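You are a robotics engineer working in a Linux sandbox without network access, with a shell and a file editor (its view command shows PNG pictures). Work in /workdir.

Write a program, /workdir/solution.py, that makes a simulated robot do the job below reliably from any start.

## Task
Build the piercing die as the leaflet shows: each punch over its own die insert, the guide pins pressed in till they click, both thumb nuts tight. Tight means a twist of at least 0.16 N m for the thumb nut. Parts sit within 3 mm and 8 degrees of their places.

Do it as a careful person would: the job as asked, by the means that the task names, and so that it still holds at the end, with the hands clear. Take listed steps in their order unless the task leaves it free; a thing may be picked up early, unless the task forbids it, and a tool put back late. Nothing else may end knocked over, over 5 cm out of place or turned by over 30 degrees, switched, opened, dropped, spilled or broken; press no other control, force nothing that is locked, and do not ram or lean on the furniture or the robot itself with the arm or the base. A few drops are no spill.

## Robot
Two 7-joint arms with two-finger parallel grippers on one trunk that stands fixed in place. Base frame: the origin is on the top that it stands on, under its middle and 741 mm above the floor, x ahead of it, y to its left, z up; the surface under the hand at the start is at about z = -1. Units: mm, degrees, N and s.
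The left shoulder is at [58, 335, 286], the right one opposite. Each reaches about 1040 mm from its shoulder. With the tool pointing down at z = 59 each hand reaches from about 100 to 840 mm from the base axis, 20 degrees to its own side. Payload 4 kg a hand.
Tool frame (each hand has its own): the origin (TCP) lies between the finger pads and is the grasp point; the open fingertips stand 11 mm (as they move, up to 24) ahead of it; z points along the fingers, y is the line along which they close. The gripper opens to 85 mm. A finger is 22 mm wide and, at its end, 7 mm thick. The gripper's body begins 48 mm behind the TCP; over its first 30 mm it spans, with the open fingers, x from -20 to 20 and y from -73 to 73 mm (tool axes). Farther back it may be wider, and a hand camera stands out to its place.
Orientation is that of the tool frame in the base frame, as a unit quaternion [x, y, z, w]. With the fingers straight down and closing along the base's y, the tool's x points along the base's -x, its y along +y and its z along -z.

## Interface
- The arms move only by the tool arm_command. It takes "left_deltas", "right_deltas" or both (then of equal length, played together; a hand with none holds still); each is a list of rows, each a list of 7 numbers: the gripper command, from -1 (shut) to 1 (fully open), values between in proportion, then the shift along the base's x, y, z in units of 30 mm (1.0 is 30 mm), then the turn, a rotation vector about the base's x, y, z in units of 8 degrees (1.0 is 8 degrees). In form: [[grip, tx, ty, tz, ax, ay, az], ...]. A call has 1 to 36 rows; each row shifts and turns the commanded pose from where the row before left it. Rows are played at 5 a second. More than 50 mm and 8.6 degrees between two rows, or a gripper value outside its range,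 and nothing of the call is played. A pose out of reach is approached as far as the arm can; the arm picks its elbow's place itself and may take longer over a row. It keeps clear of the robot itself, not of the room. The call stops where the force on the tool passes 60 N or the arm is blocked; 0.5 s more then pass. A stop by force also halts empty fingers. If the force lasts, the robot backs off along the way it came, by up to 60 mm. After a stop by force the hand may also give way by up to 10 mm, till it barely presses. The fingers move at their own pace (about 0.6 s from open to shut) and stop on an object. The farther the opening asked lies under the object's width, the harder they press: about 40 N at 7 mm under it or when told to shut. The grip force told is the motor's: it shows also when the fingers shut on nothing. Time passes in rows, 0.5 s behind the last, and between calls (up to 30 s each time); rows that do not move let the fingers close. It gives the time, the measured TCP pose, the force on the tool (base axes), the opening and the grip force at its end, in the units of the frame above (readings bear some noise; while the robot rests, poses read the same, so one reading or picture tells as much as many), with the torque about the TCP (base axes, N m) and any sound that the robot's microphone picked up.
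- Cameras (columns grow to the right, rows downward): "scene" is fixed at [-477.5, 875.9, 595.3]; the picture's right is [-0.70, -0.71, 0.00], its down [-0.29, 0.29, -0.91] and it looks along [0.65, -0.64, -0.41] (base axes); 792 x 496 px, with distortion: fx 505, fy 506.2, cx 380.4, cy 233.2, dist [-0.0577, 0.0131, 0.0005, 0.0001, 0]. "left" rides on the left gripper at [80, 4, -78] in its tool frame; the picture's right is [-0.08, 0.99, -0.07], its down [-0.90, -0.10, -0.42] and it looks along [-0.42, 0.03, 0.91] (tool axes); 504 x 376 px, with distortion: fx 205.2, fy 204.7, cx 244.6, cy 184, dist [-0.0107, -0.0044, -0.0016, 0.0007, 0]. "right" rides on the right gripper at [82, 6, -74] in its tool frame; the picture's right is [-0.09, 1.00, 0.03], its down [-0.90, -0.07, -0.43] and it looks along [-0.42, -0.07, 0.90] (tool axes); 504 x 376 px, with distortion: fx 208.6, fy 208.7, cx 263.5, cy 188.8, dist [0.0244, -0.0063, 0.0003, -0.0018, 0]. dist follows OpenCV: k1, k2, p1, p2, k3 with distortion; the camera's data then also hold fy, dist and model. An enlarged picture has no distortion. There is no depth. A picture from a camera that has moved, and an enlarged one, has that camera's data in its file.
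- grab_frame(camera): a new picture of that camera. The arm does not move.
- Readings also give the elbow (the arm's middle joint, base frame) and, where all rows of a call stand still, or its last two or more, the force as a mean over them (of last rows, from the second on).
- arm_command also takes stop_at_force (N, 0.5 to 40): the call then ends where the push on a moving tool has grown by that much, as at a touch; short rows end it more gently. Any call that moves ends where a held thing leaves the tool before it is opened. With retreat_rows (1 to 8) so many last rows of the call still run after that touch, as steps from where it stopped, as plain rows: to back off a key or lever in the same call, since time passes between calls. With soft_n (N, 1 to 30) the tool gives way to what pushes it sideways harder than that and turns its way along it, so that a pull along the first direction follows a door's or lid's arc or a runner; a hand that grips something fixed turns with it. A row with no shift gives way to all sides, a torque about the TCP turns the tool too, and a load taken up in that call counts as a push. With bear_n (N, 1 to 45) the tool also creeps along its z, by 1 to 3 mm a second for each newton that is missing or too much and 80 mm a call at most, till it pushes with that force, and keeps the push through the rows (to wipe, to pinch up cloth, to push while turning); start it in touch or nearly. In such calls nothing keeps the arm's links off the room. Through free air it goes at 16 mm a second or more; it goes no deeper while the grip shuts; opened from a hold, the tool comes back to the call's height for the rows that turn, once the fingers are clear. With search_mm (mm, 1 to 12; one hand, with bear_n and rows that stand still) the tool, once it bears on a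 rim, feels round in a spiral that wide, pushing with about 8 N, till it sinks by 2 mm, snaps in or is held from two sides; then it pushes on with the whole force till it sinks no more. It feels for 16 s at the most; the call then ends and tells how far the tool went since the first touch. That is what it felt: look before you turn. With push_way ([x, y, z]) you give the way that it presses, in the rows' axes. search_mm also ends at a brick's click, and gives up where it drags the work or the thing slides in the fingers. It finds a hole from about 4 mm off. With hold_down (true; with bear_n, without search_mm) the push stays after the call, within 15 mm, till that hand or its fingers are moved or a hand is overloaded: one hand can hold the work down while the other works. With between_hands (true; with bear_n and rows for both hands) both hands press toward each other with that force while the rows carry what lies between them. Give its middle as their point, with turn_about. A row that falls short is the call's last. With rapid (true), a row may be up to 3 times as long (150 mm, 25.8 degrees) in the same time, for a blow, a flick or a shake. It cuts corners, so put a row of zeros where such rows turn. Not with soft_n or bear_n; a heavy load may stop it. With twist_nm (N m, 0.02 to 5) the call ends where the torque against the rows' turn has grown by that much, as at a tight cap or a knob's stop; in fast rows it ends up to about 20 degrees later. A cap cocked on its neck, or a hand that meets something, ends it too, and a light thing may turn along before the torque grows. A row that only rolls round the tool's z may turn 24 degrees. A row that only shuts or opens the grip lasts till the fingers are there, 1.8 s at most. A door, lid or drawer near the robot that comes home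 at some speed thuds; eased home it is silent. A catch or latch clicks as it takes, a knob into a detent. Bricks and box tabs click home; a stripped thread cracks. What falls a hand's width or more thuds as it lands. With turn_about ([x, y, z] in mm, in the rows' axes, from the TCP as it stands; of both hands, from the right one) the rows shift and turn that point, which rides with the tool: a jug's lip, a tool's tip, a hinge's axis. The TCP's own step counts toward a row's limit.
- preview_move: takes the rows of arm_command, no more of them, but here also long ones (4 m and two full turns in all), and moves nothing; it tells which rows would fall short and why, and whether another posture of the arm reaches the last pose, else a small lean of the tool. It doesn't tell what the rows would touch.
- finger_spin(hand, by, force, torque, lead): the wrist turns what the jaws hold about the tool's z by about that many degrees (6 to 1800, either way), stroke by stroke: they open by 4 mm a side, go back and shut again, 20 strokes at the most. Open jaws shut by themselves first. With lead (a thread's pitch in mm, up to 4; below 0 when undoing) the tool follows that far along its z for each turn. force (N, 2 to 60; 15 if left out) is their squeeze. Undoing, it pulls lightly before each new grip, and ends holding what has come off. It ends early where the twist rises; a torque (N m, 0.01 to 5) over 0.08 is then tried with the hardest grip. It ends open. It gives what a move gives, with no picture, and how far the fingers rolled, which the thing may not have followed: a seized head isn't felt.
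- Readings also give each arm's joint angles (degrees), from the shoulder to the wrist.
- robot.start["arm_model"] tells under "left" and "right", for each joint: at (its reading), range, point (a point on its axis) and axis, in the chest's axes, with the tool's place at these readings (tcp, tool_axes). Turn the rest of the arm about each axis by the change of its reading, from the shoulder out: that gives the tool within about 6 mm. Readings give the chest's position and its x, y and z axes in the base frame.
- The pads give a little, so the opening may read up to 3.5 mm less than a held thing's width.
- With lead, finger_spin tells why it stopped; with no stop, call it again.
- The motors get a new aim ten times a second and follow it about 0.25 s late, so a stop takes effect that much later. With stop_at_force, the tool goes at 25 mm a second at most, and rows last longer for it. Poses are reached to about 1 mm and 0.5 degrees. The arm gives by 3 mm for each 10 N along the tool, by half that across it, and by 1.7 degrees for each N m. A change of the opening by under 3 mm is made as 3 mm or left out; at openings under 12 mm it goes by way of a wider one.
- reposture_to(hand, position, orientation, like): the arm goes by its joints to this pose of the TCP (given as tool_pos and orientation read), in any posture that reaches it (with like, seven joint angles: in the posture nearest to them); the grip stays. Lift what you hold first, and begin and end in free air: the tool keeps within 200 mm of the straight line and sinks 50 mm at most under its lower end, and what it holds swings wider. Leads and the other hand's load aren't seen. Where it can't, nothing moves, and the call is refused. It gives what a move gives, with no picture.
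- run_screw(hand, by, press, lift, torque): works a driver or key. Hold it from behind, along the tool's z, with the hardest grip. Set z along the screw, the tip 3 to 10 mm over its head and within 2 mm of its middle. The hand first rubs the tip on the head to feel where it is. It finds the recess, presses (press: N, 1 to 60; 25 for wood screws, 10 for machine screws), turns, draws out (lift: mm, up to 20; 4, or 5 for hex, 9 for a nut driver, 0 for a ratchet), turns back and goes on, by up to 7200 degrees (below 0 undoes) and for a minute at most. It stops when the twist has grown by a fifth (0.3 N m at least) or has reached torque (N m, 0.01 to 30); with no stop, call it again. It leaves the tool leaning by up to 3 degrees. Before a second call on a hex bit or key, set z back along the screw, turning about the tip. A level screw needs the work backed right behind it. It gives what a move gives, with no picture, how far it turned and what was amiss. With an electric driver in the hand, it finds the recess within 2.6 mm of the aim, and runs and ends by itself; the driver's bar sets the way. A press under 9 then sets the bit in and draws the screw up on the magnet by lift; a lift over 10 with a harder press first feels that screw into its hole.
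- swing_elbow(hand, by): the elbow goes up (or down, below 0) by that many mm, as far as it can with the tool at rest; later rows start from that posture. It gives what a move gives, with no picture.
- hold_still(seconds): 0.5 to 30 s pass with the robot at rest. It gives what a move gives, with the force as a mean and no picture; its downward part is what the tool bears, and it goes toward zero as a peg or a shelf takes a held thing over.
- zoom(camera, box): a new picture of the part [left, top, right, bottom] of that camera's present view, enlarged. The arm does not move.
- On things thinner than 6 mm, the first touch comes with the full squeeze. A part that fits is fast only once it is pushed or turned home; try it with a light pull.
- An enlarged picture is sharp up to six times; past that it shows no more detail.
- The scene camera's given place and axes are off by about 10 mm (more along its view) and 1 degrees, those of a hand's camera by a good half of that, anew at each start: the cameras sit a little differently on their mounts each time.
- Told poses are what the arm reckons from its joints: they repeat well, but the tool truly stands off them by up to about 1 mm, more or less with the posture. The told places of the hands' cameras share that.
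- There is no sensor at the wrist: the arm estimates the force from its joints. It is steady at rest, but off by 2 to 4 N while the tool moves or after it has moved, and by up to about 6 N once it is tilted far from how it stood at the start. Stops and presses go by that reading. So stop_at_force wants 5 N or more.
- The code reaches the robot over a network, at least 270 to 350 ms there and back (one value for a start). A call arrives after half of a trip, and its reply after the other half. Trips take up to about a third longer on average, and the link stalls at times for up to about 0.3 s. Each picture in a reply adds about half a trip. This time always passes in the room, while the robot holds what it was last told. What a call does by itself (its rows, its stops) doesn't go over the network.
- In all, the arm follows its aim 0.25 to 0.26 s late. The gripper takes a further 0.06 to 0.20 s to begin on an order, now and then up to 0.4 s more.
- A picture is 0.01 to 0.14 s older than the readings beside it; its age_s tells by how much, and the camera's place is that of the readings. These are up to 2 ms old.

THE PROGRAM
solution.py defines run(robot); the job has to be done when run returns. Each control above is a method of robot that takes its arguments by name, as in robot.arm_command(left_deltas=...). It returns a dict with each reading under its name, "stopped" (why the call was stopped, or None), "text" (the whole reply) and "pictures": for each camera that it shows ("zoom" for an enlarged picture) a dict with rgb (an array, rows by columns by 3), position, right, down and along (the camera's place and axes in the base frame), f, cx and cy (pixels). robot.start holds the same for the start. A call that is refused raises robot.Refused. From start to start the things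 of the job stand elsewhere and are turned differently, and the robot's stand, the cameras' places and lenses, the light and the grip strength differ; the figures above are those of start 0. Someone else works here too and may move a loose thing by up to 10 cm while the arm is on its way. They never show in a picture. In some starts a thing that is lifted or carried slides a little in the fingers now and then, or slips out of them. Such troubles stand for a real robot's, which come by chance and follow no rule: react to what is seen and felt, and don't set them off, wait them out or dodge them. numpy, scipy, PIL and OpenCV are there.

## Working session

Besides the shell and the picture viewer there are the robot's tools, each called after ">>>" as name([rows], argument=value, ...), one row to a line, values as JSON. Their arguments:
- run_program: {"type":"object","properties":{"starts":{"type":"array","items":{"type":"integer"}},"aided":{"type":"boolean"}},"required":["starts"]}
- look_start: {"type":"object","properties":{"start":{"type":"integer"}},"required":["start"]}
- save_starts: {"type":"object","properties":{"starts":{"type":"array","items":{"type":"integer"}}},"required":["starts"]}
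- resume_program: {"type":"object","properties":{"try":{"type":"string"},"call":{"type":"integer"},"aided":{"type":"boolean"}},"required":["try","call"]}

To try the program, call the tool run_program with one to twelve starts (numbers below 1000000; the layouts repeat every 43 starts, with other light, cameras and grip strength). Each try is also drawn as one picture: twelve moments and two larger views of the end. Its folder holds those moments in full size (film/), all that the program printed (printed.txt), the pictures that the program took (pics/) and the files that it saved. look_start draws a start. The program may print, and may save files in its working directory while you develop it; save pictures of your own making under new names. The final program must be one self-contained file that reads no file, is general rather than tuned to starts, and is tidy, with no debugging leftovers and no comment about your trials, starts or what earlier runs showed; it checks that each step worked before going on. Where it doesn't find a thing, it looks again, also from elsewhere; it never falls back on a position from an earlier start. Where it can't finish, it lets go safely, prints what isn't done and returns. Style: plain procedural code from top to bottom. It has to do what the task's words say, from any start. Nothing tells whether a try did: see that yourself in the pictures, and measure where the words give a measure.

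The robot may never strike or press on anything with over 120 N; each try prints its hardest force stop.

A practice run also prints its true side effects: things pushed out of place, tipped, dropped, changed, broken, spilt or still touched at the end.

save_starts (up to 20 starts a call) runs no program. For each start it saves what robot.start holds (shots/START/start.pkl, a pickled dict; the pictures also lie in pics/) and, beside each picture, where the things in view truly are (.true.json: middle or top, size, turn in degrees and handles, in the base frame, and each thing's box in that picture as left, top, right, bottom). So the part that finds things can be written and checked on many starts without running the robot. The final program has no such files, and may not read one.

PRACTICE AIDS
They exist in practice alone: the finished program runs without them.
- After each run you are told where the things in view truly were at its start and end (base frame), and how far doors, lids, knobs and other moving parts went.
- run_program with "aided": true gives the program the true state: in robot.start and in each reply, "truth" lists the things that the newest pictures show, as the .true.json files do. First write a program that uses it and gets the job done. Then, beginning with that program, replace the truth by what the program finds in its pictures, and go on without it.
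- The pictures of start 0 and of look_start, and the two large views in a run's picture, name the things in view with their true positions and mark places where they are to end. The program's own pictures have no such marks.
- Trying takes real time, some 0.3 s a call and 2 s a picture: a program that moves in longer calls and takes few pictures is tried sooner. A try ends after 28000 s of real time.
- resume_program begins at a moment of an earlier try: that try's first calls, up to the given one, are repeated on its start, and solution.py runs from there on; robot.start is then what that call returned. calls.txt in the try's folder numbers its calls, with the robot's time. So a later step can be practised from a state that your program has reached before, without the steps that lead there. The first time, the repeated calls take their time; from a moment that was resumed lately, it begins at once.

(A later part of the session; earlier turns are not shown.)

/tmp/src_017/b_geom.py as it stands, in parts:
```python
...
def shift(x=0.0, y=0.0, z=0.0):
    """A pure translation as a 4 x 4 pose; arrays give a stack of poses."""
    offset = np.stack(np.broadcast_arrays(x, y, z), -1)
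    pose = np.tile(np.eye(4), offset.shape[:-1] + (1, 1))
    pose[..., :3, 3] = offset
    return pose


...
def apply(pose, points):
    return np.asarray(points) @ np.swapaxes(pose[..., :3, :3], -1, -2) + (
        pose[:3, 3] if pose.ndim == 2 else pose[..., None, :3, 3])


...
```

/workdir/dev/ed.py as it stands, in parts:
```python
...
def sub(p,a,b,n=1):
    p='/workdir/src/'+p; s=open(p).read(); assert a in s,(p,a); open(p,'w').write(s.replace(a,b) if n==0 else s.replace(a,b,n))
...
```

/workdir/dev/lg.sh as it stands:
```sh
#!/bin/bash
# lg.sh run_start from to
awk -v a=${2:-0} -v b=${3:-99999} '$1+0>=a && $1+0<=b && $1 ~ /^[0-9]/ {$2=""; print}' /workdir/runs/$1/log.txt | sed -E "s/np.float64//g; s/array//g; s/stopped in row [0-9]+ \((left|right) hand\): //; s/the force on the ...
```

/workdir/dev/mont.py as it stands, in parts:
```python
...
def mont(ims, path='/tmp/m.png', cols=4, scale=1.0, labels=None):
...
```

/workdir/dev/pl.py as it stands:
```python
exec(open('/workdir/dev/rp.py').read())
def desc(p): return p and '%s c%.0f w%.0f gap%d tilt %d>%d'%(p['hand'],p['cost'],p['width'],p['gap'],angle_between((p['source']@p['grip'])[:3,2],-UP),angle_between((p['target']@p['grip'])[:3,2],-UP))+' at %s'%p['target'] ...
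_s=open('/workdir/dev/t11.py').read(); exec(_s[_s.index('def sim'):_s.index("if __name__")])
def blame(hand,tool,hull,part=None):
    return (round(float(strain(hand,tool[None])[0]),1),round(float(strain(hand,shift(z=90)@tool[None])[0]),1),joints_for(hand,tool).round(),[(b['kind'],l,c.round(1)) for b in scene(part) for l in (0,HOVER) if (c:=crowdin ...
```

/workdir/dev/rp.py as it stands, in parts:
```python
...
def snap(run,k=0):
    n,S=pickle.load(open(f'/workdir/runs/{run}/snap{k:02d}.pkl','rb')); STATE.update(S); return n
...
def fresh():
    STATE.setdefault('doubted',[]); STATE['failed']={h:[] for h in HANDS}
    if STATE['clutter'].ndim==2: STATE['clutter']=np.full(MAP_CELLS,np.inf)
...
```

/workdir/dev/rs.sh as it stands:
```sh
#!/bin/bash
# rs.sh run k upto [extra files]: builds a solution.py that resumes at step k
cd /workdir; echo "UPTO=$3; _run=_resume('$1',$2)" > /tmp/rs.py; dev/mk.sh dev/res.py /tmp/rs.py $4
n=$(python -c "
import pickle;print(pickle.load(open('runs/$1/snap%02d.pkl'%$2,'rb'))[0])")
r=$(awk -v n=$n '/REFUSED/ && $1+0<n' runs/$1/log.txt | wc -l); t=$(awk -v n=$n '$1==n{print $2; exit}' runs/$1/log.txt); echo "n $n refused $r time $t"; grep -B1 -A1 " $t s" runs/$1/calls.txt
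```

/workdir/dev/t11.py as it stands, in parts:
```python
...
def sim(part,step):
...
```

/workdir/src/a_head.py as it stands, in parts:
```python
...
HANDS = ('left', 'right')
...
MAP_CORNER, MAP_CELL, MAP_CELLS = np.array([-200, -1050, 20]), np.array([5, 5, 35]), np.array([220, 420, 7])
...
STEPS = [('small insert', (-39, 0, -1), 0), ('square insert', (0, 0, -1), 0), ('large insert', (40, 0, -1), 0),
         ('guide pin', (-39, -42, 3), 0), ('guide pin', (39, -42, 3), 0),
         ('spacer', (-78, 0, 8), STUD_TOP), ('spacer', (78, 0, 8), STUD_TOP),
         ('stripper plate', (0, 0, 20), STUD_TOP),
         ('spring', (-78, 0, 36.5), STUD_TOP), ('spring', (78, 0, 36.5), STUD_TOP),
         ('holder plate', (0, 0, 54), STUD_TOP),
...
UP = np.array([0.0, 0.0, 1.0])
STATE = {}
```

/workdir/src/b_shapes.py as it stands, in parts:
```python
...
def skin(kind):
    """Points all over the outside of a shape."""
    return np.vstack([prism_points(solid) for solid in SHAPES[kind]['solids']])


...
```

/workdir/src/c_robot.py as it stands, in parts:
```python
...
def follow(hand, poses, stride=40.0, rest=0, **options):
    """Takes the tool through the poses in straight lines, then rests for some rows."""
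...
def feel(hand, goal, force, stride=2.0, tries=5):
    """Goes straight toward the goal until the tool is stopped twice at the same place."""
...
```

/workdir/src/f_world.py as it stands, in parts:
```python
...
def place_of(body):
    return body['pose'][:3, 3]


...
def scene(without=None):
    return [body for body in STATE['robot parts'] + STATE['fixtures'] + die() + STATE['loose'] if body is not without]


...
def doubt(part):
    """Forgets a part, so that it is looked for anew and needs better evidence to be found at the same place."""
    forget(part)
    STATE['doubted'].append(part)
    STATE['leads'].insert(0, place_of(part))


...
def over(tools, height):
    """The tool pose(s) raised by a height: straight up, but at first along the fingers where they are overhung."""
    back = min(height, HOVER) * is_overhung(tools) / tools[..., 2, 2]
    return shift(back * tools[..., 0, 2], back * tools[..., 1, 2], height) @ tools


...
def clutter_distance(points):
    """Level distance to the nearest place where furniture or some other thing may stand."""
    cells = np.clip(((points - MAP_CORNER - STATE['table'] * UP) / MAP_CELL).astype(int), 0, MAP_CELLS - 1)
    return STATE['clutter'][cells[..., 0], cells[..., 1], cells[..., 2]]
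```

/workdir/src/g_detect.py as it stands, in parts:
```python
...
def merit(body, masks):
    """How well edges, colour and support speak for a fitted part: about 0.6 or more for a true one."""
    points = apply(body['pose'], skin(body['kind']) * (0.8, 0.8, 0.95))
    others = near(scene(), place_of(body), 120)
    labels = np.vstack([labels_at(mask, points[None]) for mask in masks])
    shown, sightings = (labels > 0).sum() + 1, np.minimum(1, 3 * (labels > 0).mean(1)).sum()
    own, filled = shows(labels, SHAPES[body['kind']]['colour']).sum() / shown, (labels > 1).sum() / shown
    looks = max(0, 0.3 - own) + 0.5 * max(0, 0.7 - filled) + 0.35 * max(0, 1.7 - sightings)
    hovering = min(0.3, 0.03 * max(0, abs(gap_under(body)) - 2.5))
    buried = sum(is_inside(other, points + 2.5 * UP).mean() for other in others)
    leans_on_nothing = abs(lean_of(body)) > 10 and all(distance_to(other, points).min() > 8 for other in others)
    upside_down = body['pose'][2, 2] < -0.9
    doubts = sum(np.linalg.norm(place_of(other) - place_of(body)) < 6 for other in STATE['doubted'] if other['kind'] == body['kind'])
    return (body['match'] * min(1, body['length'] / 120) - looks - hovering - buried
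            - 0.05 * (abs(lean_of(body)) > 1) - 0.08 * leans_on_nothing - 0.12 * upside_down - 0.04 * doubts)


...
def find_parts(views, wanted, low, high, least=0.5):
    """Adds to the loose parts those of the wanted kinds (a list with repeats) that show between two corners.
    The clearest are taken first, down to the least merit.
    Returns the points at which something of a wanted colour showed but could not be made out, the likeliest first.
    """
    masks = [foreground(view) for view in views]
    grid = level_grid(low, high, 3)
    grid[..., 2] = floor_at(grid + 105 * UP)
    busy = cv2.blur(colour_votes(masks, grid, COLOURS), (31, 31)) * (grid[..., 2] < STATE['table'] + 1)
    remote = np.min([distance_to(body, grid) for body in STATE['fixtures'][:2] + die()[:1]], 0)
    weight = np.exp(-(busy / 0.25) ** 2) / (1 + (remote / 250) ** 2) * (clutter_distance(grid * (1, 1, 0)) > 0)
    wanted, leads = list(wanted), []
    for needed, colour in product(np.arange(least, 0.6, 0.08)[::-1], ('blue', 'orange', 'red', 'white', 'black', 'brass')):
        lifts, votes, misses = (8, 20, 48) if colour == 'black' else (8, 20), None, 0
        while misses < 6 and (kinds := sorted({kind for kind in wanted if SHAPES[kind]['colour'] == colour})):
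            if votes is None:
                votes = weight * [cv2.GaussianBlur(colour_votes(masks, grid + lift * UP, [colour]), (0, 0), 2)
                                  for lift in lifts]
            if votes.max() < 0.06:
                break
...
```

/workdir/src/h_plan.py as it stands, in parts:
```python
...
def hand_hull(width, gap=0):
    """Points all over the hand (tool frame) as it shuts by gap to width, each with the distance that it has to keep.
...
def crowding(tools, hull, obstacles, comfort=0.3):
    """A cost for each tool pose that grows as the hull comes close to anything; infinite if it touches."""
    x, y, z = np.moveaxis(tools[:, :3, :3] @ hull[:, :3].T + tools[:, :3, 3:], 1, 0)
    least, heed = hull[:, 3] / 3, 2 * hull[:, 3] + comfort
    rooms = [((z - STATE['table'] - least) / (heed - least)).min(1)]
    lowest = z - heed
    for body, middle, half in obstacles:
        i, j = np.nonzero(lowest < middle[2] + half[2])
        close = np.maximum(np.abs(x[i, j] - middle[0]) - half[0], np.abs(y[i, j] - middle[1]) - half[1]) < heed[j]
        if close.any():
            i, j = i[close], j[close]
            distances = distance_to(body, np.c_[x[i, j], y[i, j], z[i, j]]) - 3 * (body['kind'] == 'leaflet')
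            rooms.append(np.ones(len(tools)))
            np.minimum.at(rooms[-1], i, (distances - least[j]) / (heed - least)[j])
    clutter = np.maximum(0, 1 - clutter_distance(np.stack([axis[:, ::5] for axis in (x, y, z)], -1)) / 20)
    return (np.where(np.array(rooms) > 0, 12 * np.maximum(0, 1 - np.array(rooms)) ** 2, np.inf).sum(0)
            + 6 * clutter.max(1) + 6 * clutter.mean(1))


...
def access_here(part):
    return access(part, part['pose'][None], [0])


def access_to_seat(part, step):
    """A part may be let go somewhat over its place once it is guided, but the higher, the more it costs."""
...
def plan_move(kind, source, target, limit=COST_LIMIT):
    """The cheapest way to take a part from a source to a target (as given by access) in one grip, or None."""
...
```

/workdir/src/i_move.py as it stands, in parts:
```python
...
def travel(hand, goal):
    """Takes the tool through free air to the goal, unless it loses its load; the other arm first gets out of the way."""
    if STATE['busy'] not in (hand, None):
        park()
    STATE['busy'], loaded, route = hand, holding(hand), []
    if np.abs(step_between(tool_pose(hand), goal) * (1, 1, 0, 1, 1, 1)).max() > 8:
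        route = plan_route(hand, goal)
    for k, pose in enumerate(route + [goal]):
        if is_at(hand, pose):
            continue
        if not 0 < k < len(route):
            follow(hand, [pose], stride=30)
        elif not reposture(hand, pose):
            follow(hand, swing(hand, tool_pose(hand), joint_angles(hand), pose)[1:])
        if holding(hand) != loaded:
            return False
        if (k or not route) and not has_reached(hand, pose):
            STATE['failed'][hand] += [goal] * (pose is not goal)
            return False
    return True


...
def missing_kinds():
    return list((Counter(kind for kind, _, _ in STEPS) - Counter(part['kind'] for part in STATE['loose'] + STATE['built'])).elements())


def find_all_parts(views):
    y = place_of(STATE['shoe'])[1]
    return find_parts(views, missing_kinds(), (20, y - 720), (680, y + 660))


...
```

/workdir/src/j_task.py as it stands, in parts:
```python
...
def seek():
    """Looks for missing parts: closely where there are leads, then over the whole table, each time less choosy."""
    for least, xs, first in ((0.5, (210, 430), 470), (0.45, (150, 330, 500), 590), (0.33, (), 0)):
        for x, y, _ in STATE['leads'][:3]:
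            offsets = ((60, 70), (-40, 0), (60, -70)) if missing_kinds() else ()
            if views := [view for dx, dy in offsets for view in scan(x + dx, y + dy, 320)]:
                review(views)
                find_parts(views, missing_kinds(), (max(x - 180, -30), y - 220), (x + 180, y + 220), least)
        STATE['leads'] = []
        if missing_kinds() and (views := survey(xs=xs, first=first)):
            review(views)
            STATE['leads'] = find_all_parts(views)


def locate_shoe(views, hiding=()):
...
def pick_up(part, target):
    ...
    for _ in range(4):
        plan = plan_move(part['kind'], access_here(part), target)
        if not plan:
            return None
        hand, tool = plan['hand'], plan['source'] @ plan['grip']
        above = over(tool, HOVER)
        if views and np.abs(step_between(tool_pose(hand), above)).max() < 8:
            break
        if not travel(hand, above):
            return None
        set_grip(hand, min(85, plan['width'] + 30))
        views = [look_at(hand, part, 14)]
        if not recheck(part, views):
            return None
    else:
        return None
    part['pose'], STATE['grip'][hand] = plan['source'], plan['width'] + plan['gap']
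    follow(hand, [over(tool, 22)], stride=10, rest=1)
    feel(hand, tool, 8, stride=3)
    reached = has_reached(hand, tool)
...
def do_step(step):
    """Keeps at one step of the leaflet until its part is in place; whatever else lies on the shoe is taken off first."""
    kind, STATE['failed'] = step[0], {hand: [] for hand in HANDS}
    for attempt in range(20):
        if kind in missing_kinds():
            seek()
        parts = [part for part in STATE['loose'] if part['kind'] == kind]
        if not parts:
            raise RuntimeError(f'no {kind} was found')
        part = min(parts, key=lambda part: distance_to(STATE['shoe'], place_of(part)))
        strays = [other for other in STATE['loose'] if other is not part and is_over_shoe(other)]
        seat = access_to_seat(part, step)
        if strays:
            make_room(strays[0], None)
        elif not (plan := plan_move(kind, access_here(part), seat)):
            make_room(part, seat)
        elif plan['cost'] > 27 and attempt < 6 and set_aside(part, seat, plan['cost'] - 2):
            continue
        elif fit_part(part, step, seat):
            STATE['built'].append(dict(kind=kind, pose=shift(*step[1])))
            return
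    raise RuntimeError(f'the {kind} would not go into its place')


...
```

View /tmp/m.png

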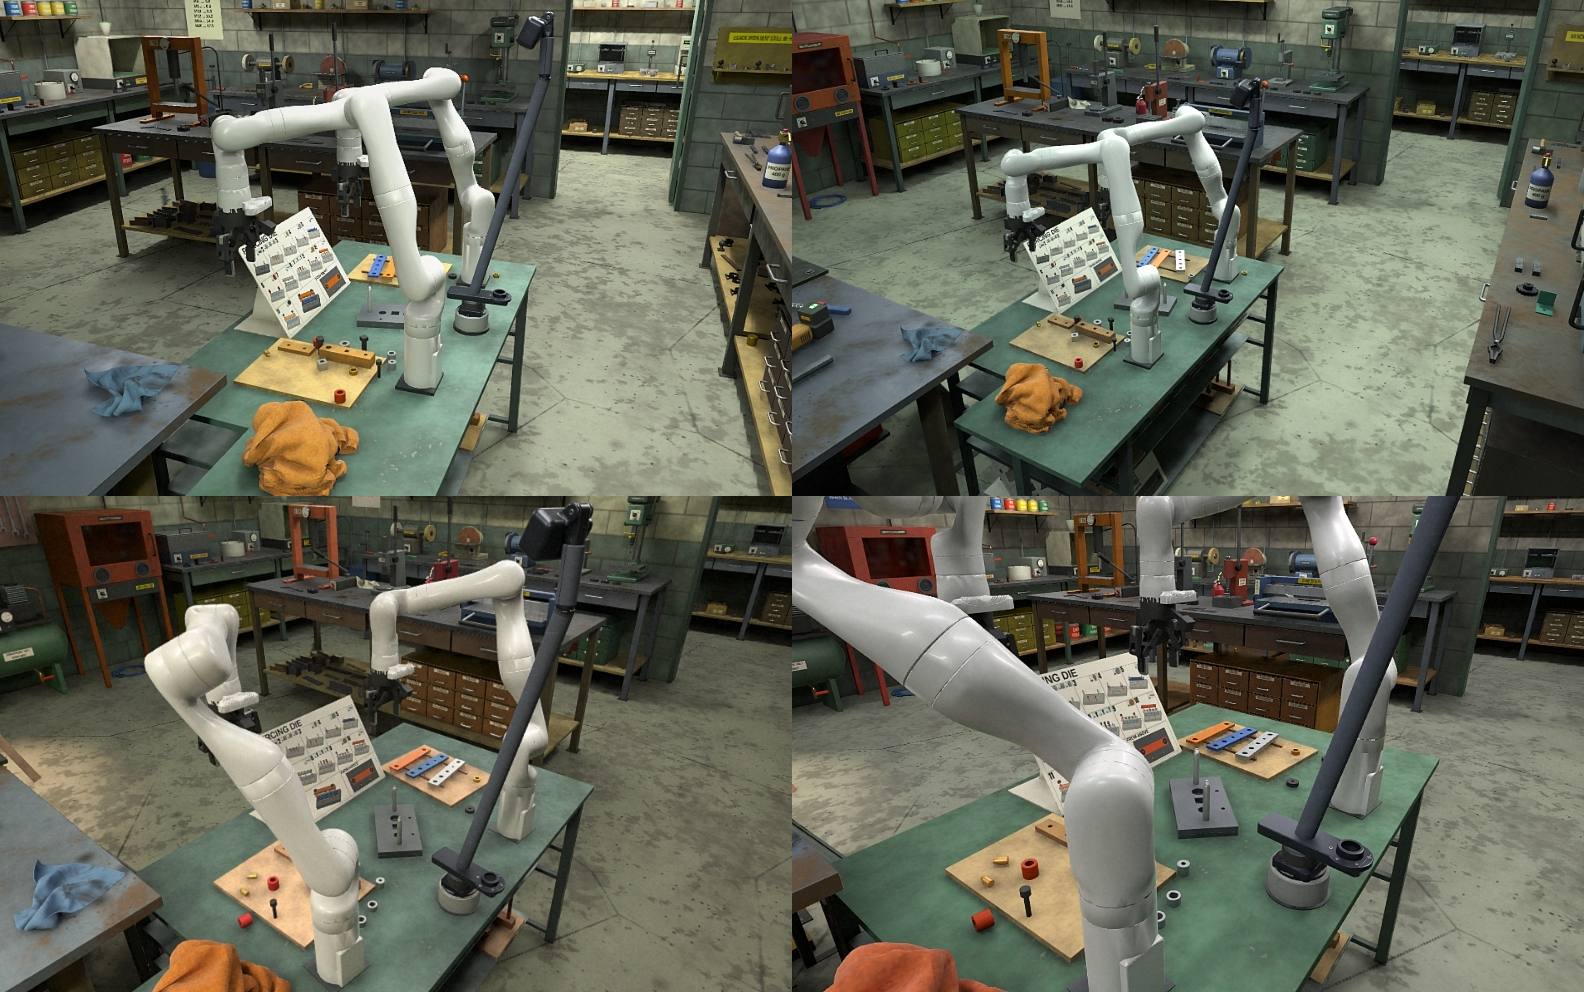

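```bash
cd /workdir/dev; cat > /tmp/a.py <<'E'
exec(open('/workdir/dev/rp.py').read())
ims=[]
for run in ('028_start27','028_start29'):
    snap(run,0)
    for k in (0,2,4):
        im=np.dstack([np.uint8(STATE['clutter'][...,k]==0)*160]*3)
        for b in scene():
            for p in ((apply(b['pose'],skin(b['kind']))[:,:2]-MAP_CORNER[:2])/5).astype(int):
                if 0<=p[0]<220 and 0<=p[1]<420: im[p[0],p[1]]=(255,80,80)
        ims.append(np.ascontiguousarray(im[::-1,::-1]))
mont(ims,cols=3)
E
python /tmp/a.py; grep -n "collar" ../runs/028_start27/log.txt | awk '{$1=$1};1' | cut -c1-150 | awk '!s[$0]++' | sed -E 's/^[0-9]+: //' | uniq | head -40; ./lg.sh 028_start29 540 552
```

```text
145 209.6 find_parts (v36 v44 v52 v60) (small insert square insert large insert guide pin) (20 -695.4) (680 684.6) -> ([485. 627.6 9.9] [395. 669.
<collar [235.7 364.3 7.2 t0.0 h-0.4] m0.72/777>
175 259.9 find_parts (v149 v159 v169) (collar) (305.0 407.6) (665.0 847.6) 0.5 -> ([494. 497.6 9.9] [341. 503.6 9.9]) missing ['collar']
<collar [235.7 364.3 7.2 t0.0 h-0.4] m0.72/777>
205 287.6 find_parts (v179 v189 v199) (collar) (215.0 449.6) (575.0 889.6) 0.5 -> ([491. 500.6 9.9] [338. 506.6 9.9]) missing ['collar']
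<collar [235.7 364.3 7.2 t0.0 h-0.4] m0.72/777>
231 316.9 find_parts (v209 v217 v225) (collar) (266.0 -480.4) (626.0 -40.4) 0.5 -> () missing ['collar']
<collar [235.7 364.3 7.2 t0.0 h-0.4] m0.72/777>
329 433.7 find_parts (v234 v242 v250 v258) (collar) (20 -695.9) (680 684.1) -> ([473. 636.1 9.9] [398. 675.1 9.9]) missing ['collar']
<collar [235.7 364.3 7.2 t0.0 h-0.4] m0.72/777>
359 468.5 find_parts (v333 v343 v353) (collar) (293.0 416.1) (653.0 856.1) 0.5 -> ([497. 491.1 -2.1] [344. 506.1 9.9]) missing ['collar']
<collar [235.7 364.3 7.2 t0.0 h-0.4] m0.72/777>
389 496.8 find_parts (v363 v373 v383) (collar) (218.0 455.1) (578.0 895.1) 0.5 -> ([488. 491.1 -2.1] [338. 506.1 9.9]) missing ['collar']
<collar [235.7 364.3 7.2 t0.0 h-0.4] m0.72/777>
559 679.8 find_parts (v392 v400 v408 v416) (collar) (20 -696.3) (680 683.7) -> ([521. 629.7 9.9] [263. 332.7 21.1] [389. 656.7 9.9]) missing ['co
<collar [235.7 364.3 7.2 t0.0 h-0.4] m0.72/777>
589 717.9 find_parts (v563 v573 v583) (collar) (341.0 409.7) (701.0 849.7) 0.3 -> ([341. 505.7 9.9] [500. 496.7 9.9]) missing ['collar']
<collar [235.7 364.3 7.2 t0.0 h-0.4] m0.72/777>
615 751.6 find_parts (v593 v601 v609) (collar) (83.0 112.7) (443.0 552.7) 0.3 -> () missing ['collar']
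<collar [235.7 364.3 7.2 t0.0 h-0.4] m0.72/777>
645 778.9 find_parts (v619 v629 v639) (collar) (209.0 436.7) (569.0 876.7) 0.3 -> ([500. 490.7 -2.1] [389. 502.7 9.9]) missing ['collar']
<collar [235.7 364.3 7.2 t0.0 h-0.4] m0.72/777>
815 1065.4 find_parts (v793 v801 v809) (guide pin collar) (313.2 135.5) (673.2 575.5) 0.5 -> ([355.2 318.5 21.1]) missing ['collar']
<collar [235.7 364.3 7.2 t0.0 h-0.4] m0.72/777>
840 1102.7 find_parts (v817 v825 v834) (collar) (16.3 -203.5) (376.3 236.5) 0.5 -> ([ 241.3 -197.5 -2.1] [ 373.3 -191.5 9.9]) missing ['collar']
<collar [235.7 364.3 7.2 t0.0 h-0.4] m0.72/777>
865 1131.3 find_parts (v843 v851 v859) (collar) (131.8 22.3) (491.8 462.3) 0.5 -> () missing ['collar']
<collar [235.7 364.3 7.2 t0.0 h-0.4] m0.72/777>
962 1244.7 find_parts (v867 v875 v883 v891) (collar) (20 -696.0) (680 684.0) -> () missing []
<collar [235.7 364.3 7.2 t0.0 h-0.4] m0.72/777>
<collar [474.2 648.4 1.4 t90.0 h78.0] m0.60/313> cpu4
<collar [235.7 364.3 7.2 t0.0 h-0.4] m0.72/777>
<collar [474.2 648.4 1.4 t90.0 h78.0] m0.60/313>
<collar [235.7 364.3 7.2 t0.0 h-0.4] m0.72/777>
<collar [474.2 648.4 1.4 t90.0 h78.0] m0.60/313>
972:1435 2137.2 > do_step (collar (-78 0 65.2) 89)
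973:1435 2137.2 > fit_part <collar [235.7 364.3 7.2 t0.0 h-0.4] m0.72/777> (collar (-78 0 65.2) 89) fn
974:1435 2137.2 > pick_up <collar [235.7 364.3 7.2 t0.0 h-0.4] m0.72/777> fn
977:1440 2154.0 recheck <collar [235.7 364.3 7.2 t0.0 h-0.4] m0.72/777> (v1440) -> True <collar [233.7 363.4 7.3 t0.0 h-0.1] m0.86/235>
979:1443 2158.8 recheck <collar [233.7 363.4 7.3 t0.0 h44.9] m0.86/235> (v1440 v1443) -> True <collar [235.2 365.0 9.2 t0.3 h45.1] m0.92/466>
540 . arm {saf9} [233.4 -31.4 81.8] F [-0.6 -1.5 6.0] w 24.8
543 shoe v543 True <shoe [292.8 -82.7 20.6 h-40.5] m0.73/930>
544 seen_in_place (spring (-78 0 36.5) 89) 1.0 -> <spring [-78.0 0.4 37.1 t0.1 h0.0] m0.90/226>
544 < fit_part -> True cpu1
544 > do_step (spring (78 0 36.5) 89)
544 > fit_part <spring [299.8 406.0 11.6 t90.0 h-5.9] m0.77/810> (spring (78 0 36.5) 89) fn
548 . arm {} [301.9 424.5 92.4] F [1.5 -0.6 -0.4] w 30.4 the force on the tool passed its limit at 66 N (the readings are from after the stop)
548 travel left [301.8 424.7 69.0 t142.0 h83.9] -> False
548 < pick_up -> None
548 < fit_part -> False
548 > set_aside <spring [299.8 406.0 11.6 t90.0 h-5.9] m0.77/810> fn 30.0
548 access_to_spot <spring [299.8 406.0 11.6 t90.0 h-5.9] m0.77/810> fn 30.0 -> fn cpu3
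```

View /tmp/m.png

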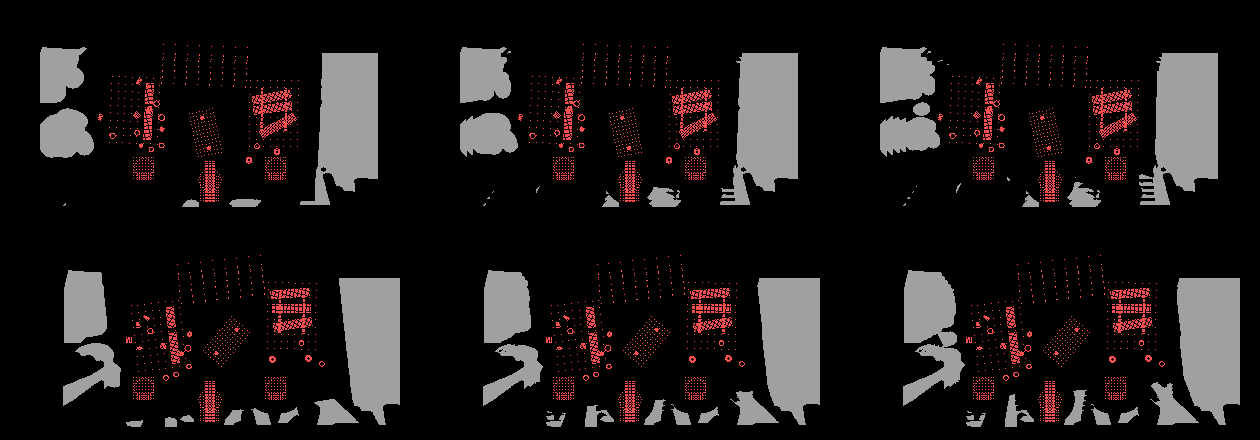

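```bash
cd /workdir/dev; cat > /tmp/a.py <<'E'
exec(open('/workdir/dev/rp.py').read())
import json
im=np.zeros((500,900,3),np.uint8)
def px(p): return (int(450-p[1]/2),int(400-p[0]/2))
names=Counter()
for s in range(33):
    seen={}
    for c in ('scene','left','right'):
        T=json.load(open(f'/workdir/shots/{s}/pics/000_{c}.true.json'))
        for t in T['things']:
            if 'centre' in t: seen[t['name'],tuple(t['centre'])]=t
    for (n,c),t in seen.items():
        names[n]+=1
        if max(t['size'])<60:
            cv2.circle(im,px(c),3,(255,255,255),-1)
            if c[0]<110 or abs(c[1])>560: print(s,n,c,t.get('tilt'))
        elif 'rag' in n or 'cloth' in n: cv2.circle(im,px(c),5,(255,120,0),-1)
for y in (330,-330): cv2.rectangle(im,px((113,y+50)),px((0,y-50)),(0,255,0))
cv2.circle(im,px((0,0)),28,(0,255,0))
print(names)
mont([im],cols=1)
E
python /tmp/a.py
```

```text
0 small round die insert (178.0, 593.0, 22.0) 0
0 pillar spacer (106.0, 620.0, 7.0) 0
0 urethane spring (227.0, 667.0, 23.0) 0
0 urethane spring (395.0, 669.0, 23.0) 0
2 small round die insert (182.0, 631.0, 5.0) 0
2 square die insert (443.0, 644.0, 17.0) 0
2 urethane spring (249.0, 584.0, 19.0) 0
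2 urethane spring (237.0, 630.0, 19.0) 0
2 pillar collar (72.0, -53.0, 1.0) 0
3 pillar collar (94.0, -258.0, -1.0) 0
4 small round die insert (194.0, 613.0, 11.0) 0
4 pillar spacer (451.0, 627.0, 20.0) 0
5 small round die insert (246.0, 634.0, 5.0) 0
5 small round piercing punch (323.0, 591.0, 32.0) 0
6 small round die insert (295.0, 597.0, 13.0) 0
6 urethane spring (450.0, 607.0, 15.0) 0
6 pillar spacer (198.0, 615.0, -2.0) 0
6 guide pin (569.0, 610.0, 9.0) 90
7 small round die insert (108.0, 420.0, 7.0) 0
7 small round piercing punch (149.0, 656.0, 34.0) 0
7 large round piercing punch (290.0, 568.0, 34.0) 0
7 pillar spacer (153.0, 607.0, 16.0) 0
7 urethane spring (188.0, 672.0, 20.0) 0
7 pillar spacer (102.0, 561.0, 4.0) 0
7 urethane spring (427.0, 707.0, 20.0) 0
7 pillar collar (90.0, -7.0, 2.0) 0
10 small round die insert (104.0, 489.0, 10.0) 0
10 small round piercing punch (70.0, 543.0, 25.0) 0
10 urethane spring (292.0, 596.0, 23.0) 0
10 guide pin (423.0, 616.0, 18.0) 90
13 pillar collar (95.0, -552.0, 0.0) 0
14 pillar collar (49.0, -231.0, 0.0) 0
15 large round die insert (324.0, -581.0, 18.0) 0
18 pillar spacer (89.0, 421.0, 5.0) 0
19 small round die insert (229.0, 608.0, 19.0) 0
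19 pillar spacer (171.0, 582.0, 4.0) 0
20 small round die insert (151.0, 590.0, 17.0) 0
20 small round piercing punch (218.0, 648.0, 32.0) 0
20 pillar spacer (101.0, 571.0, 2.0) 0
20 urethane spring (275.0, 622.0, 18.0) 0
20 pillar collar (83.0, -62.0, 0.0) 0
20 urethane spring (506.0, 597.0, 6.0) 90
27 pillar collar (-6.0, -394.0, -3.0) 0
28 small round die insert (288.0, 602.0, 22.0) 0
28 pillar spacer (389.0, 635.0, 19.0) 0
28 urethane spring (486.0, 614.0, 24.0) 0
32 urethane spring (264.0, 617.0, 18.0) 0
32 urethane spring (524.0, 574.0, 18.0) 0
Counter({'urethane spring': 66, 'pillar spacer': 63, 'pillar collar': 38, 'die shoe': 33, 'square die insert': 33, 'square piercing punch': 33, 'large round die insert': 33, 'large round piercing punch': 33, 'stripper plate': 33, 'punch holder plate': 33, 'backing plate': 33, 'small round die insert': 30, 'small round piercing punch': 30, 'guide pin': 28, 'thumb nut': 9})
```

View /tmp/m.png

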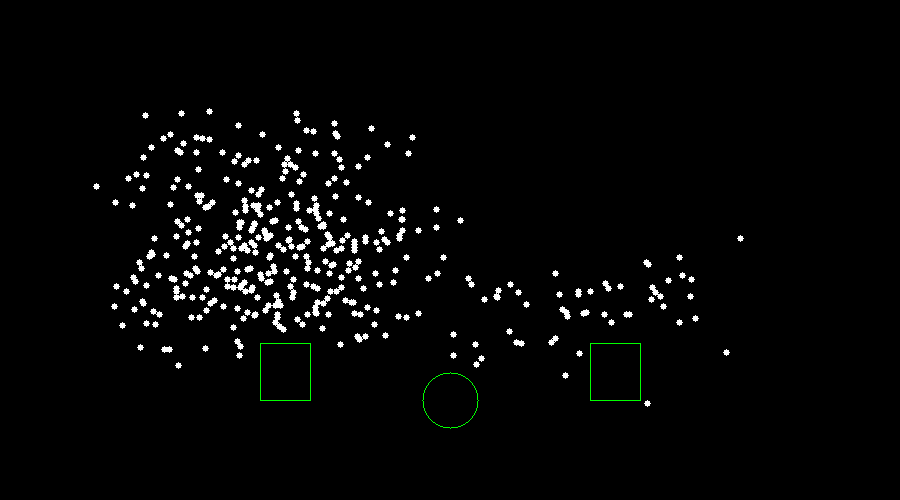

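```bash
cd /workdir/dev; cat > /tmp/a.py <<'E'
exec(open('/workdir/dev/pl.py').read())
for run in sorted(glob.glob('/workdir/runs/0[12]*_start*')):
    run=os.path.basename(run)
    if not os.path.exists(f'/workdir/runs/{run}/snap00.pkl'): continue
    STATE.clear(); snap(run,0)
    if 'clutter' not in STATE or STATE['clutter'].ndim==2: continue
    for p in STATE['loose']:
        d=clutter_distance(place_of(p)*(1,1,0)+(STATE['table']+30+35*np.arange(6))[:,None]*UP)
        if d.min()<45: print(run,p['kind'],place_of(p).round(),round(p['match'],2),d.round())
snap('028_start27',15); fresh()
STATE['loose']=[p for p in STATE['loose'] if p['kind']!='collar']
c=dict(kind='collar',pose=shift(-6,-394,STATE['table']+6.15)); STATE['loose'].append(c)
sim(c,STEPS[15])
snap('028_start29',9); fresh()
c=[p for p in STATE['loose'] if p['kind']=='spring'][0]
sim(c,STEPS[9])
p=plan_move('spring',access_here(c),access_to_seat(c,STEPS[9])); tool=p['source']@p['grip']
for l in (0,42,65):
    pts=apply(over(tool,l),hand_hull(p['width'],p['gap'])[::5,:3]); cl=np.maximum(0,1-clutter_distance(pts)/20); print(l,cl.max(),cl.mean())
E
python /tmp/a.py; cat t11.py | head -30
```

```text
018_start7 spring [428. 709.  18.] 0.91 [135. 110.  91.  72.  48.  33.]
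018_start7 spring [188. 673.  18.] 0.88 [105.  89.  75.  60.  44.  30.]
018_start7 small punch [149. 656.  32.] 0.83 [103.  86.  72.  55.  40.  29.]
021_start2 collar [ 116. -202.    0.] 0.7 [153. 129. 112.  86.  64.  43.]
021_start5 collar [  39. -186.   -0.] 0.76 [100.  72.  43.  19.   5.   5.]
021_start6 spring [451. 607.  13.] 0.88 [160. 133. 109.  83.  62.  41.]
021_start6 spacer [199. 615.  -2.] 0.67 [117.  96.  68.  51.  39.  46.]
021_start6 collar [  89. -114.   -4.] 0.7 [134. 114.  97.  73.  40.  14.]
021_start7 spring [428. 709.  19.] 0.92 [133. 110.  91.  72.  48.  33.]
021_start7 spring [188. 674.  19.] 0.9 [105.  89.  75.  60.  44.  30.]
021_start7 small punch [149. 656.  33.] 0.82 [103.  87.  72.  55.  40.  29.]
022_start2 collar [ 116. -202.    0.] 0.72 [153. 129. 109.  86.  64.  43.]
024_start20 collar [  82. -192.   -1.] 0.66 [119.  96.  72.  57.  31.   5.]
024_start22 spring [206. 387.  22.] 0.86 [82. 72. 61. 49. 39. 27.]
024_start25 guide pin [527. 508.  14.] 0.6 [153. 143. 129. 107.  71.  42.]
028_start27 guide pin [313. 548.  -3.] 0.74 [66. 59. 61. 44. 39. 39.]
028_start28 spacer [390. 635.  19.] 0.63 [119. 107.  93.  78.  58.  39.]
028_start30 guide pin [328. 449.   4.] 0.69 [107.  96.  94.  87.  55.  42.]
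028_start63 collar [  81. -193.   -0.] 0.68 [124.  98.  81.  69.  42.  14.]
0 1.0 0.1567288240089136
42 1.0 0.15951029491775176
65 1.0 0.19028794178191352
"""planning-level simulation of odd orientations"""
from t10 import *
def setup(s,k):
    STATE.update(pickle.load(open(f'world{s}.pkl','rb'))); STATE['readings']={}; STATE['failed']={h:[] for h in HANDS}
    for h in HANDS: settool(h,neutral(h,60*SIDE[h]))
    for step in STEPS[:k]:
        P=[p for p in STATE['loose'] if p['kind']==step[0]]
        if P: forget(P[0])
        STATE['built'].append(dict(kind=step[0],pose=shift(*step[1])))
def sim(part,step):
    out=[]; t=time.time(); kind=step[0]
    for i in range(5):
        seat=access_to_seat(part,step); p=plan_move(kind,access_here(part),seat); g=None
        if not p or p['cost']>27: g=access_to_spot(part,seat,p['cost']-2 if p else np.inf)
        if g:
            q=plan_move(kind,access_here(part),g); part['pose']=q['target']; d=gap_under(part); part['pose']=shift(z=-d)@part['pose']
            out.append('via t%d +%.0f %s'%(round(angle_between(q['target'][:3,2],UP)),d,desc(q)))
        elif p: out.append(desc(p)); break
        else:
            h,tool,way=plan_shove(part); out.append('SHOVE %s'%way)
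            if not h: break
            part['pose']=shift(*0.8*way)@part['pose']
    return ' > '.join(out)+' %.0fs'%(time.time()-t)
if __name__=='__main__':
  s=int(sys.argv[1])
  for k in [int(a) for a in sys.argv[2:]] or (0,1,2,3,5,8,11,12,13,14,17):
    step=STEPS[k]
    for tilt in (90,180):
        setup(s,k); part=[p for p in STATE['loose'] if p['kind']==step[0]][0]
        R=resting(step[0],free_spots(part)[1],(tilt,),coarse=True)
```

```bash
cd /workdir/dev; cat > /tmp/a.py <<'E'
exec(open('/workdir/dev/pl.py').read())
snap('028_start27',15); fresh()
print(clutter_distance(np.array([474,648,0])+(STATE['table']+30+35*np.arange(6))[:,None]*UP))
base=[p for p in STATE['loose'] if p['kind']!='collar']
for xy in ((-6,-394),(-30,-330),(-6,-266),(60,-400),(-60,-450),(-40,-170),(-6,394),(-60,90)):
  c=dict(kind='collar',pose=shift(*xy,STATE['table']+6.15)); STATE['loose']=base+[c]
  print(xy,sim(c,STEPS[15]))
snap('028_start29',9); fresh()
c=[p for p in STATE['loose'] if p['kind']=='spring'][0]
print(sim(c,STEPS[9]))
S=pickle.load(open('/workdir/shots/27/start.pkl','rb'))
for h in HANDS: print([j['range'] for j in S['arm_model'][h]['joints']] if 'joints' in S['arm_model'][h] else S['arm_model'][h])
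E
python /tmp/a.py
```

```text
[4.77 0.   0.   0.   0.   0.  ]
(-6, -394) right c26 w23 gap12 tilt 38>37 at [158.   8.] 3s
(-30, -330) SHOVE None 9s
(-6, -266) SHOVE [-30.31  17.5    0.  ] > SHOVE [-24.75 -24.75   0.  ] > SHOVE None 30s
(60, -400) right c25 w23 gap12 tilt 38>37 at [158.   8.] 3s
(-60, -450) right c27 w23 gap12 tilt 25>24 at [158.   8.] 9s
(-40, -170) right c26 w23 gap12 tilt 38>37 at [158.   8.] 3s
(-6, 394) left c24 w23 gap12 tilt 38>37 at [158.   8.] 3s
(-60, 90) SHOVE None 10s
left c21 w27 gap12 tilt 37>52 at [ 352. -133.] 3s
{'at': [14.2, 20.75, 51.51, 83.61, -16.19, 83.31, -142.7], 'range': [[-175.0, 175.0], [-126.0, 126.0], [-175.0, 175.0], [2.0, 145.0], [-175.0, 175.0], [-117.0, 117.0], [-175.0, 175.0]], 'point': [[60.0, 330.0, -128.3], [61.3, 335.2, 0.0], [135.1, 323.1, 196.8], [210.9, 299.8, 391.7], [379.1, 420.5, 366.0], [462.8, 484.2, 353.8], [463.1, 484.2, 186.4]], 'axis': [[0.0, 0.0, -1.0], [0.2453, 0.9695, 0.0], [0.3434, -0.0869, 0.9352], [-0.557, 0.7829, 0.2773], [0.7897, 0.6026, -0.1151], [-0.6066, 0.795, 0.0003], [0.001, 0.0011, -1.0]], 'slides': [False, False, False, False, False, False, False], 'tcp': [463.2, 484.4, 44.3], 'tool_axes': [[-1.0, -0.0007, -0.001], [-0.0007, 1.0, 0.0011], [0.001, 0.0011, -1.0]]}
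{'at': [47.02, 21.45, -0.19, 74.82, 0.06, 83.68, 132.79], 'range': [[-175.0, 175.0], [-126.0, 126.0], [-175.0, 175.0], [2.0, 145.0], [-175.0, 175.0], [-117.0, 117.0], [-175.0, 175.0]], 'point': [[60.0, -330.0, -128.3], [63.9, -333.7, 0.0], [121.0, -281.7, 195.8], [168.8, -221.1, 391.7], [304.9, -64.8, 368.9], [376.3, 12.6, 357.4], [376.3, 12.9, 189.9]], 'axis': [[0.0, 0.0, 1.0], [-0.7316, 0.6818, 0.0], [-0.2493, -0.2675, -0.9308], [-0.7337, 0.6795, 0.0012], [-0.6754, -0.7294, 0.1092], [-0.7338, 0.6794, 0.0001], [-0.0006, -0.0007, 1.0]], 'slides': [False, False, False, False, False, False, False], 'tcp': [376.3, 13.0, 47.9], 'tool_axes': [[-1.0, 0.0002, -0.0006], [0.0002, 1.0, 0.0007], [0.0006, 0.0007, -1.0]]}
```

```bash
cd /workdir/dev; cat ed.py; cp -r ../src /tmp/src028; cat > /tmp/e.py <<'E'
exec(open('/workdir/dev/ed.py').read())
sub('f_world.py','''    return STATE['clutter'][cells[..., 0], cells[..., 1], cells[..., 2]]
''','''    return STATE['clutter'][cells[..., 0], cells[..., 1], cells[..., 2]]


def headroom(points):
    """Which share of the air over each point is free of furniture and other things."""
    heights = STATE['table'] + MAP_CORNER[2] + MAP_CELL[2] * np.arange(0.5, MAP_CELLS[2] - 1)
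    return np.mean([clutter_distance(points * (1, 1, 0) + height * UP) > 0 for height in heights], 0)
''')
sub('g_detect.py','''    weight = np.exp(-(busy / 0.25) ** 2) / (1 + (remote / 250) ** 2) * (clutter_distance(grid * (1, 1, 0)) > 0)
''','''    weight = np.exp(-(busy / 0.25) ** 2) / (1 + (remote / 250) ** 2) * headroom(grid) ** 2
''')
sub('g_detect.py','''- looks - hovering - buried
''','''- looks - hovering - buried - 0.3 * (1 - headroom(place_of(body))) ** 2
''')
sub('i_move.py','''        if not 0 < k < len(route):
            follow(hand, [pose], stride=30)
''','''        if k == len(route):
            feel(hand, pose, 12, stride=10)
        elif k == 0:
            follow(hand, [pose], stride=30)
''')
sub('i_move.py','''    y = place_of(STATE['shoe'])[1]
    return find_parts(views, missing_kinds(), (20, y - 720), (680, y + 660))
''','''    x, y = min(place_of(view)[0] for view in views), place_of(STATE['shoe'])[1]
    return find_parts(views, missing_kinds(), (min(20, x - 120), y - 720), (680, y + 660))
''')
sub('j_task.py','(0.45, (150, 330, 500), 590)','(0.45, (0, 160, 330, 500), 590)')
sub('j_task.py','(max(x - 180, -30), y - 220)','(max(x - 180, -120), y - 220)')
sub('j_task.py','''            STATE['leads'] = find_all_parts(views)
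''','''            STATE['leads'] = find_all_parts(views)
    STATE['unfound'] = len(missing_kinds())
''')
sub('j_task.py','''        if kind in missing_kinds():
            seek()''','''        if kind in missing_kinds() or len(missing_kinds()) > STATE['unfound']:
            seek()''')
sub('j_task.py','''        if not travel(hand, above):
            return None
''','''        if not travel(hand, above):
            doubt(part)
            return None
''')
sub('h_plan.py','+ 6 * clutter.max(1) + 6 * clutter.mean(1))','+ 7 * clutter.max(1) + 35 * clutter.mean(1))')
E
python /tmp/e.py; python /tmp/a.py | head -10; cat t8.py; cat res.py
```

```text
import re
def sub(p,a,b,n=1):
    p='/workdir/src/'+p; s=open(p).read(); assert a in s,(p,a); open(p,'w').write(s.replace(a,b) if n==0 else s.replace(a,b,n))
def fn(p,name,new):
    """replace a top-level function"""
    p='/workdir/src/'+p; s=open(p).read(); m=re.search(r'^def '+name+r'\(.*?(?=^\S|\Z)(?<!\A)',s,re.S|re.M)
    a=s.index('def '+name+'('); m=re.search(r'\n\n\n(?=\S)|\n*\Z',s[a:]); open(p,'w').write(s[:a]+new.strip('\n')+s[a+m.start():])
[4.77 0.   0.   0.   0.   0.  ]
(-6, -394) right c38 w23 gap12 tilt 38>37 at [158.   8.] 10s
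(-30, -330) SHOVE None 10s
(-6, -266) SHOVE [-30.31  17.5    0.  ] > SHOVE [-24.75 -24.75   0.  ] > SHOVE None 32s
(60, -400) right c31 w23 gap12 tilt 38>37 at [158.   8.] 10s
(-60, -450) right c52 w23 gap12 tilt 38>37 at [158.   8.] 9s
(-40, -170) right c32 w23 gap12 tilt 38>37 at [158.   8.] 10s
(-6, 394) left c29 w23 gap12 tilt 38>37 at [158.   8.] 9s
(-60, 90) SHOVE None 10s
via t90 +1 left c8 w25 gap12 tilt 30>15 at [400.  20.] > left c7 w27 gap12 tilt 38>52 at [ 352. -133.] 9s
exec(open('/workdir/dev/rp.py').read())
ims=[]
for run in sys.argv[1:]:
    R=rec(run); n=snap(run,0); fresh(); V=scans(R,30,n); old=STATE['loose']; STATE['loose']=[]; t=time.time()
    map_clutter(V); t1=time.time()-t; leads=find_all_parts(V)
    same=lambda a,B: any(a['kind']==b['kind'] and np.linalg.norm(place_of(a)-place_of(b))<4 for b in B)
    print(run,'%.0f/%.0fs'%(t1,time.time()-t),'missing',missing_kinds(),'new',[(b['kind'],place_of(b).round()) for b in STATE['loose'] if not same(b,old)],'gone',[(b['kind'],place_of(b).round()) for b in old if not same(b,STATE['loose'])],'low',[(b['kind'],round(float(b['merit']),2)) for b in STATE['loose'] if b['merit']<0.6],flush=True)
    k=len(STATE['loose']); F=list(STATE['fixtures']); review(V); print('   review dropped',k-len(STATE['loose']),[a is b for a,b in zip(F,STATE['fixtures'])])
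    pickle.dump({k:v for k,v in STATE.items() if k!='readings'},open('world%d.pkl'%(100+int(run.split('start')[1])),'wb')); ims.append(clutter_pic())
mont(ims,cols=3)

# resume from a snapshot
def _resume(run_name,k):
    def f(robot):
        cv2.setNumThreads(1)
        n,S=_pk.load(open(f'/workdir/runs/{run_name}/snap{k:02d}.pkl','rb')); STATE.update(clicks=0); STATE.update(S); STATE['robot']=robot; STATE['readings'].update(robot.start); _D['n']=n
        STATE['aim']={h:tool_pose(h) for h in HANDS}; STATE['grip']={h:opening(h) for h in HANDS}; STATE['busy']=max(HANDS,key=lambda h:np.linalg.norm((tool_pose(h)-neutral(h,60*SIDE[h]))[:3,3]))
        for step in STEPS[k:UPTO]: do_step(step)
    return f
```

```bash
cd /workdir/dev; sed -i 's/STATE.update(clicks=0)/STATE.update(clicks=0,unfound=0)/' res.py; cat > /tmp/x.py <<'E'
_ds=do_step
def do_step(step):
    STATE['loose']=[p for p in STATE['loose'] if not (p['kind']=='collar' and place_of(p)[1]>600)]
    return _ds(step)
E
python fake.py | tail -2; ./rs.sh 028_start27 15 16 /tmp/x.py; (python t8.py 028_start27 028_start29 028_start28 024_start20 021_start5 021_start7 > /tmp/t8.txt 2>&1 &)
```

```text
[('l', array([213., 522., 385.]), 0), ('l', array([433., 522., 385.]), 0), ('l', array([433., 322., 385.]), 0), ('l', array([217., 330., 385.]), 75), ('l', array([208., 121., 385.]), -45), ('l', array([428., 121., 385.]), -45), ('r', array([434., -73., 395.]), 0), ('r', array([213., -69., 395.]), 60), ('r', array([ 211., -276.,  395.]), -60), ('r', array([ 434., -273.,  395.]), 0), ('r', array([ 434., -473.,  395.]), 0), ('r', array([ 214., -473.,  395.]), 0)]
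The die is built.
2005 solution.py
n 1460 refused 0 time 2182.9
1457 2181.1 s arm_command
1458 2182.9 s arm_command
1459 2183.3 s zoom
```

>>> resume_program(try="028_start27", call=1460)

```text
start 27: the program ran to its end; ended at 2758 s after 453 calls; force stops 0; side effects: none; picture: runs/030_start27/film.png
truly, at the start (base frame, mm): die shoe middle [235.0, 24.0, 45.0], turned -168.0 degrees; small round die insert middle [152.0, 295.0, 1.0], turned 116.0 degrees; small round piercing punch middle [171.0, 346.0, 17.0], turned -171.0 degrees; square die insert middle [323.0, 368.0, 13.0], turned -138.0 degrees; square piercing punch middle [253.0, 241.0, 17.0], turned 53.0 degrees; large round die insert middle [311.0, 243.0, 1.0], turned -75.0 degrees; large round piercing punch middle [357.0, 303.0, 29.0], turned -85.0 degrees; pillar spacer middle [172.0, 243.0, -2.0], turned 16.0 degrees; urethane spring middle [381.0, 269.0, 15.0], turned 70.0 degrees; pillar collar middle [235.0, 365.0, 9.0], turned 180.0 degrees; pillar spacer middle [168.0, -235.0, 10.0], turned -161.0 degrees; urethane spring middle [221.0, 487.0, 15.0], turned 160.0 degrees; pillar collar middle [-6.0, -394.0, -3.0], turned 157.0 degrees; stripper plate middle [413.0, -307.0, 14.0], turned -80.0 degrees; punch holder plate middle [272.0, -339.0, 15.0], turned 118.0 degrees; backing plate middle [358.0, -312.0, 14.0], turned -82.0 degrees
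truly, at the end (base frame, mm): die shoe middle [235.0, 24.0, 45.0], turned -168.0 degrees; small round piercing punch middle [274.0, 32.0, 57.0], turned -177.0 degrees; square die insert middle [235.0, 24.0, 11.0], turned 102.0 degrees; square piercing punch middle [235.0, 25.0, 57.0], turned 12.0 degrees; large round die insert middle [196.0, 17.0, 11.0], turned -103.0 degrees; large round piercing punch middle [197.0, 16.0, 57.0], turned -84.0 degrees; pillar spacer middle [312.0, 40.0, 20.0], turned 19.0 degrees; urethane spring middle [311.0, 40.0, 49.0], turned -15.0 degrees; pillar collar middle [311.0, 40.0, 78.0], turned 101.0 degrees; urethane spring middle [159.0, 9.0, 49.0], turned 142.0 degrees; pillar collar middle [159.0, 8.0, 78.0], turned -82.0 degrees; stripper plate middle [235.0, 25.0, 32.0], turned -168.0 degrees; punch holder plate middle [235.0, 24.0, 66.0], turned -168.0 degrees; backing plate middle [358.0, -312.0, 14.0], turned -82.0 degrees; guide pin middle [188.0, 58.0, 15.0], turned -29.0 degrees; thumb nut middle [98.0, -195.0, -3.0], turned -24.0 degrees
```

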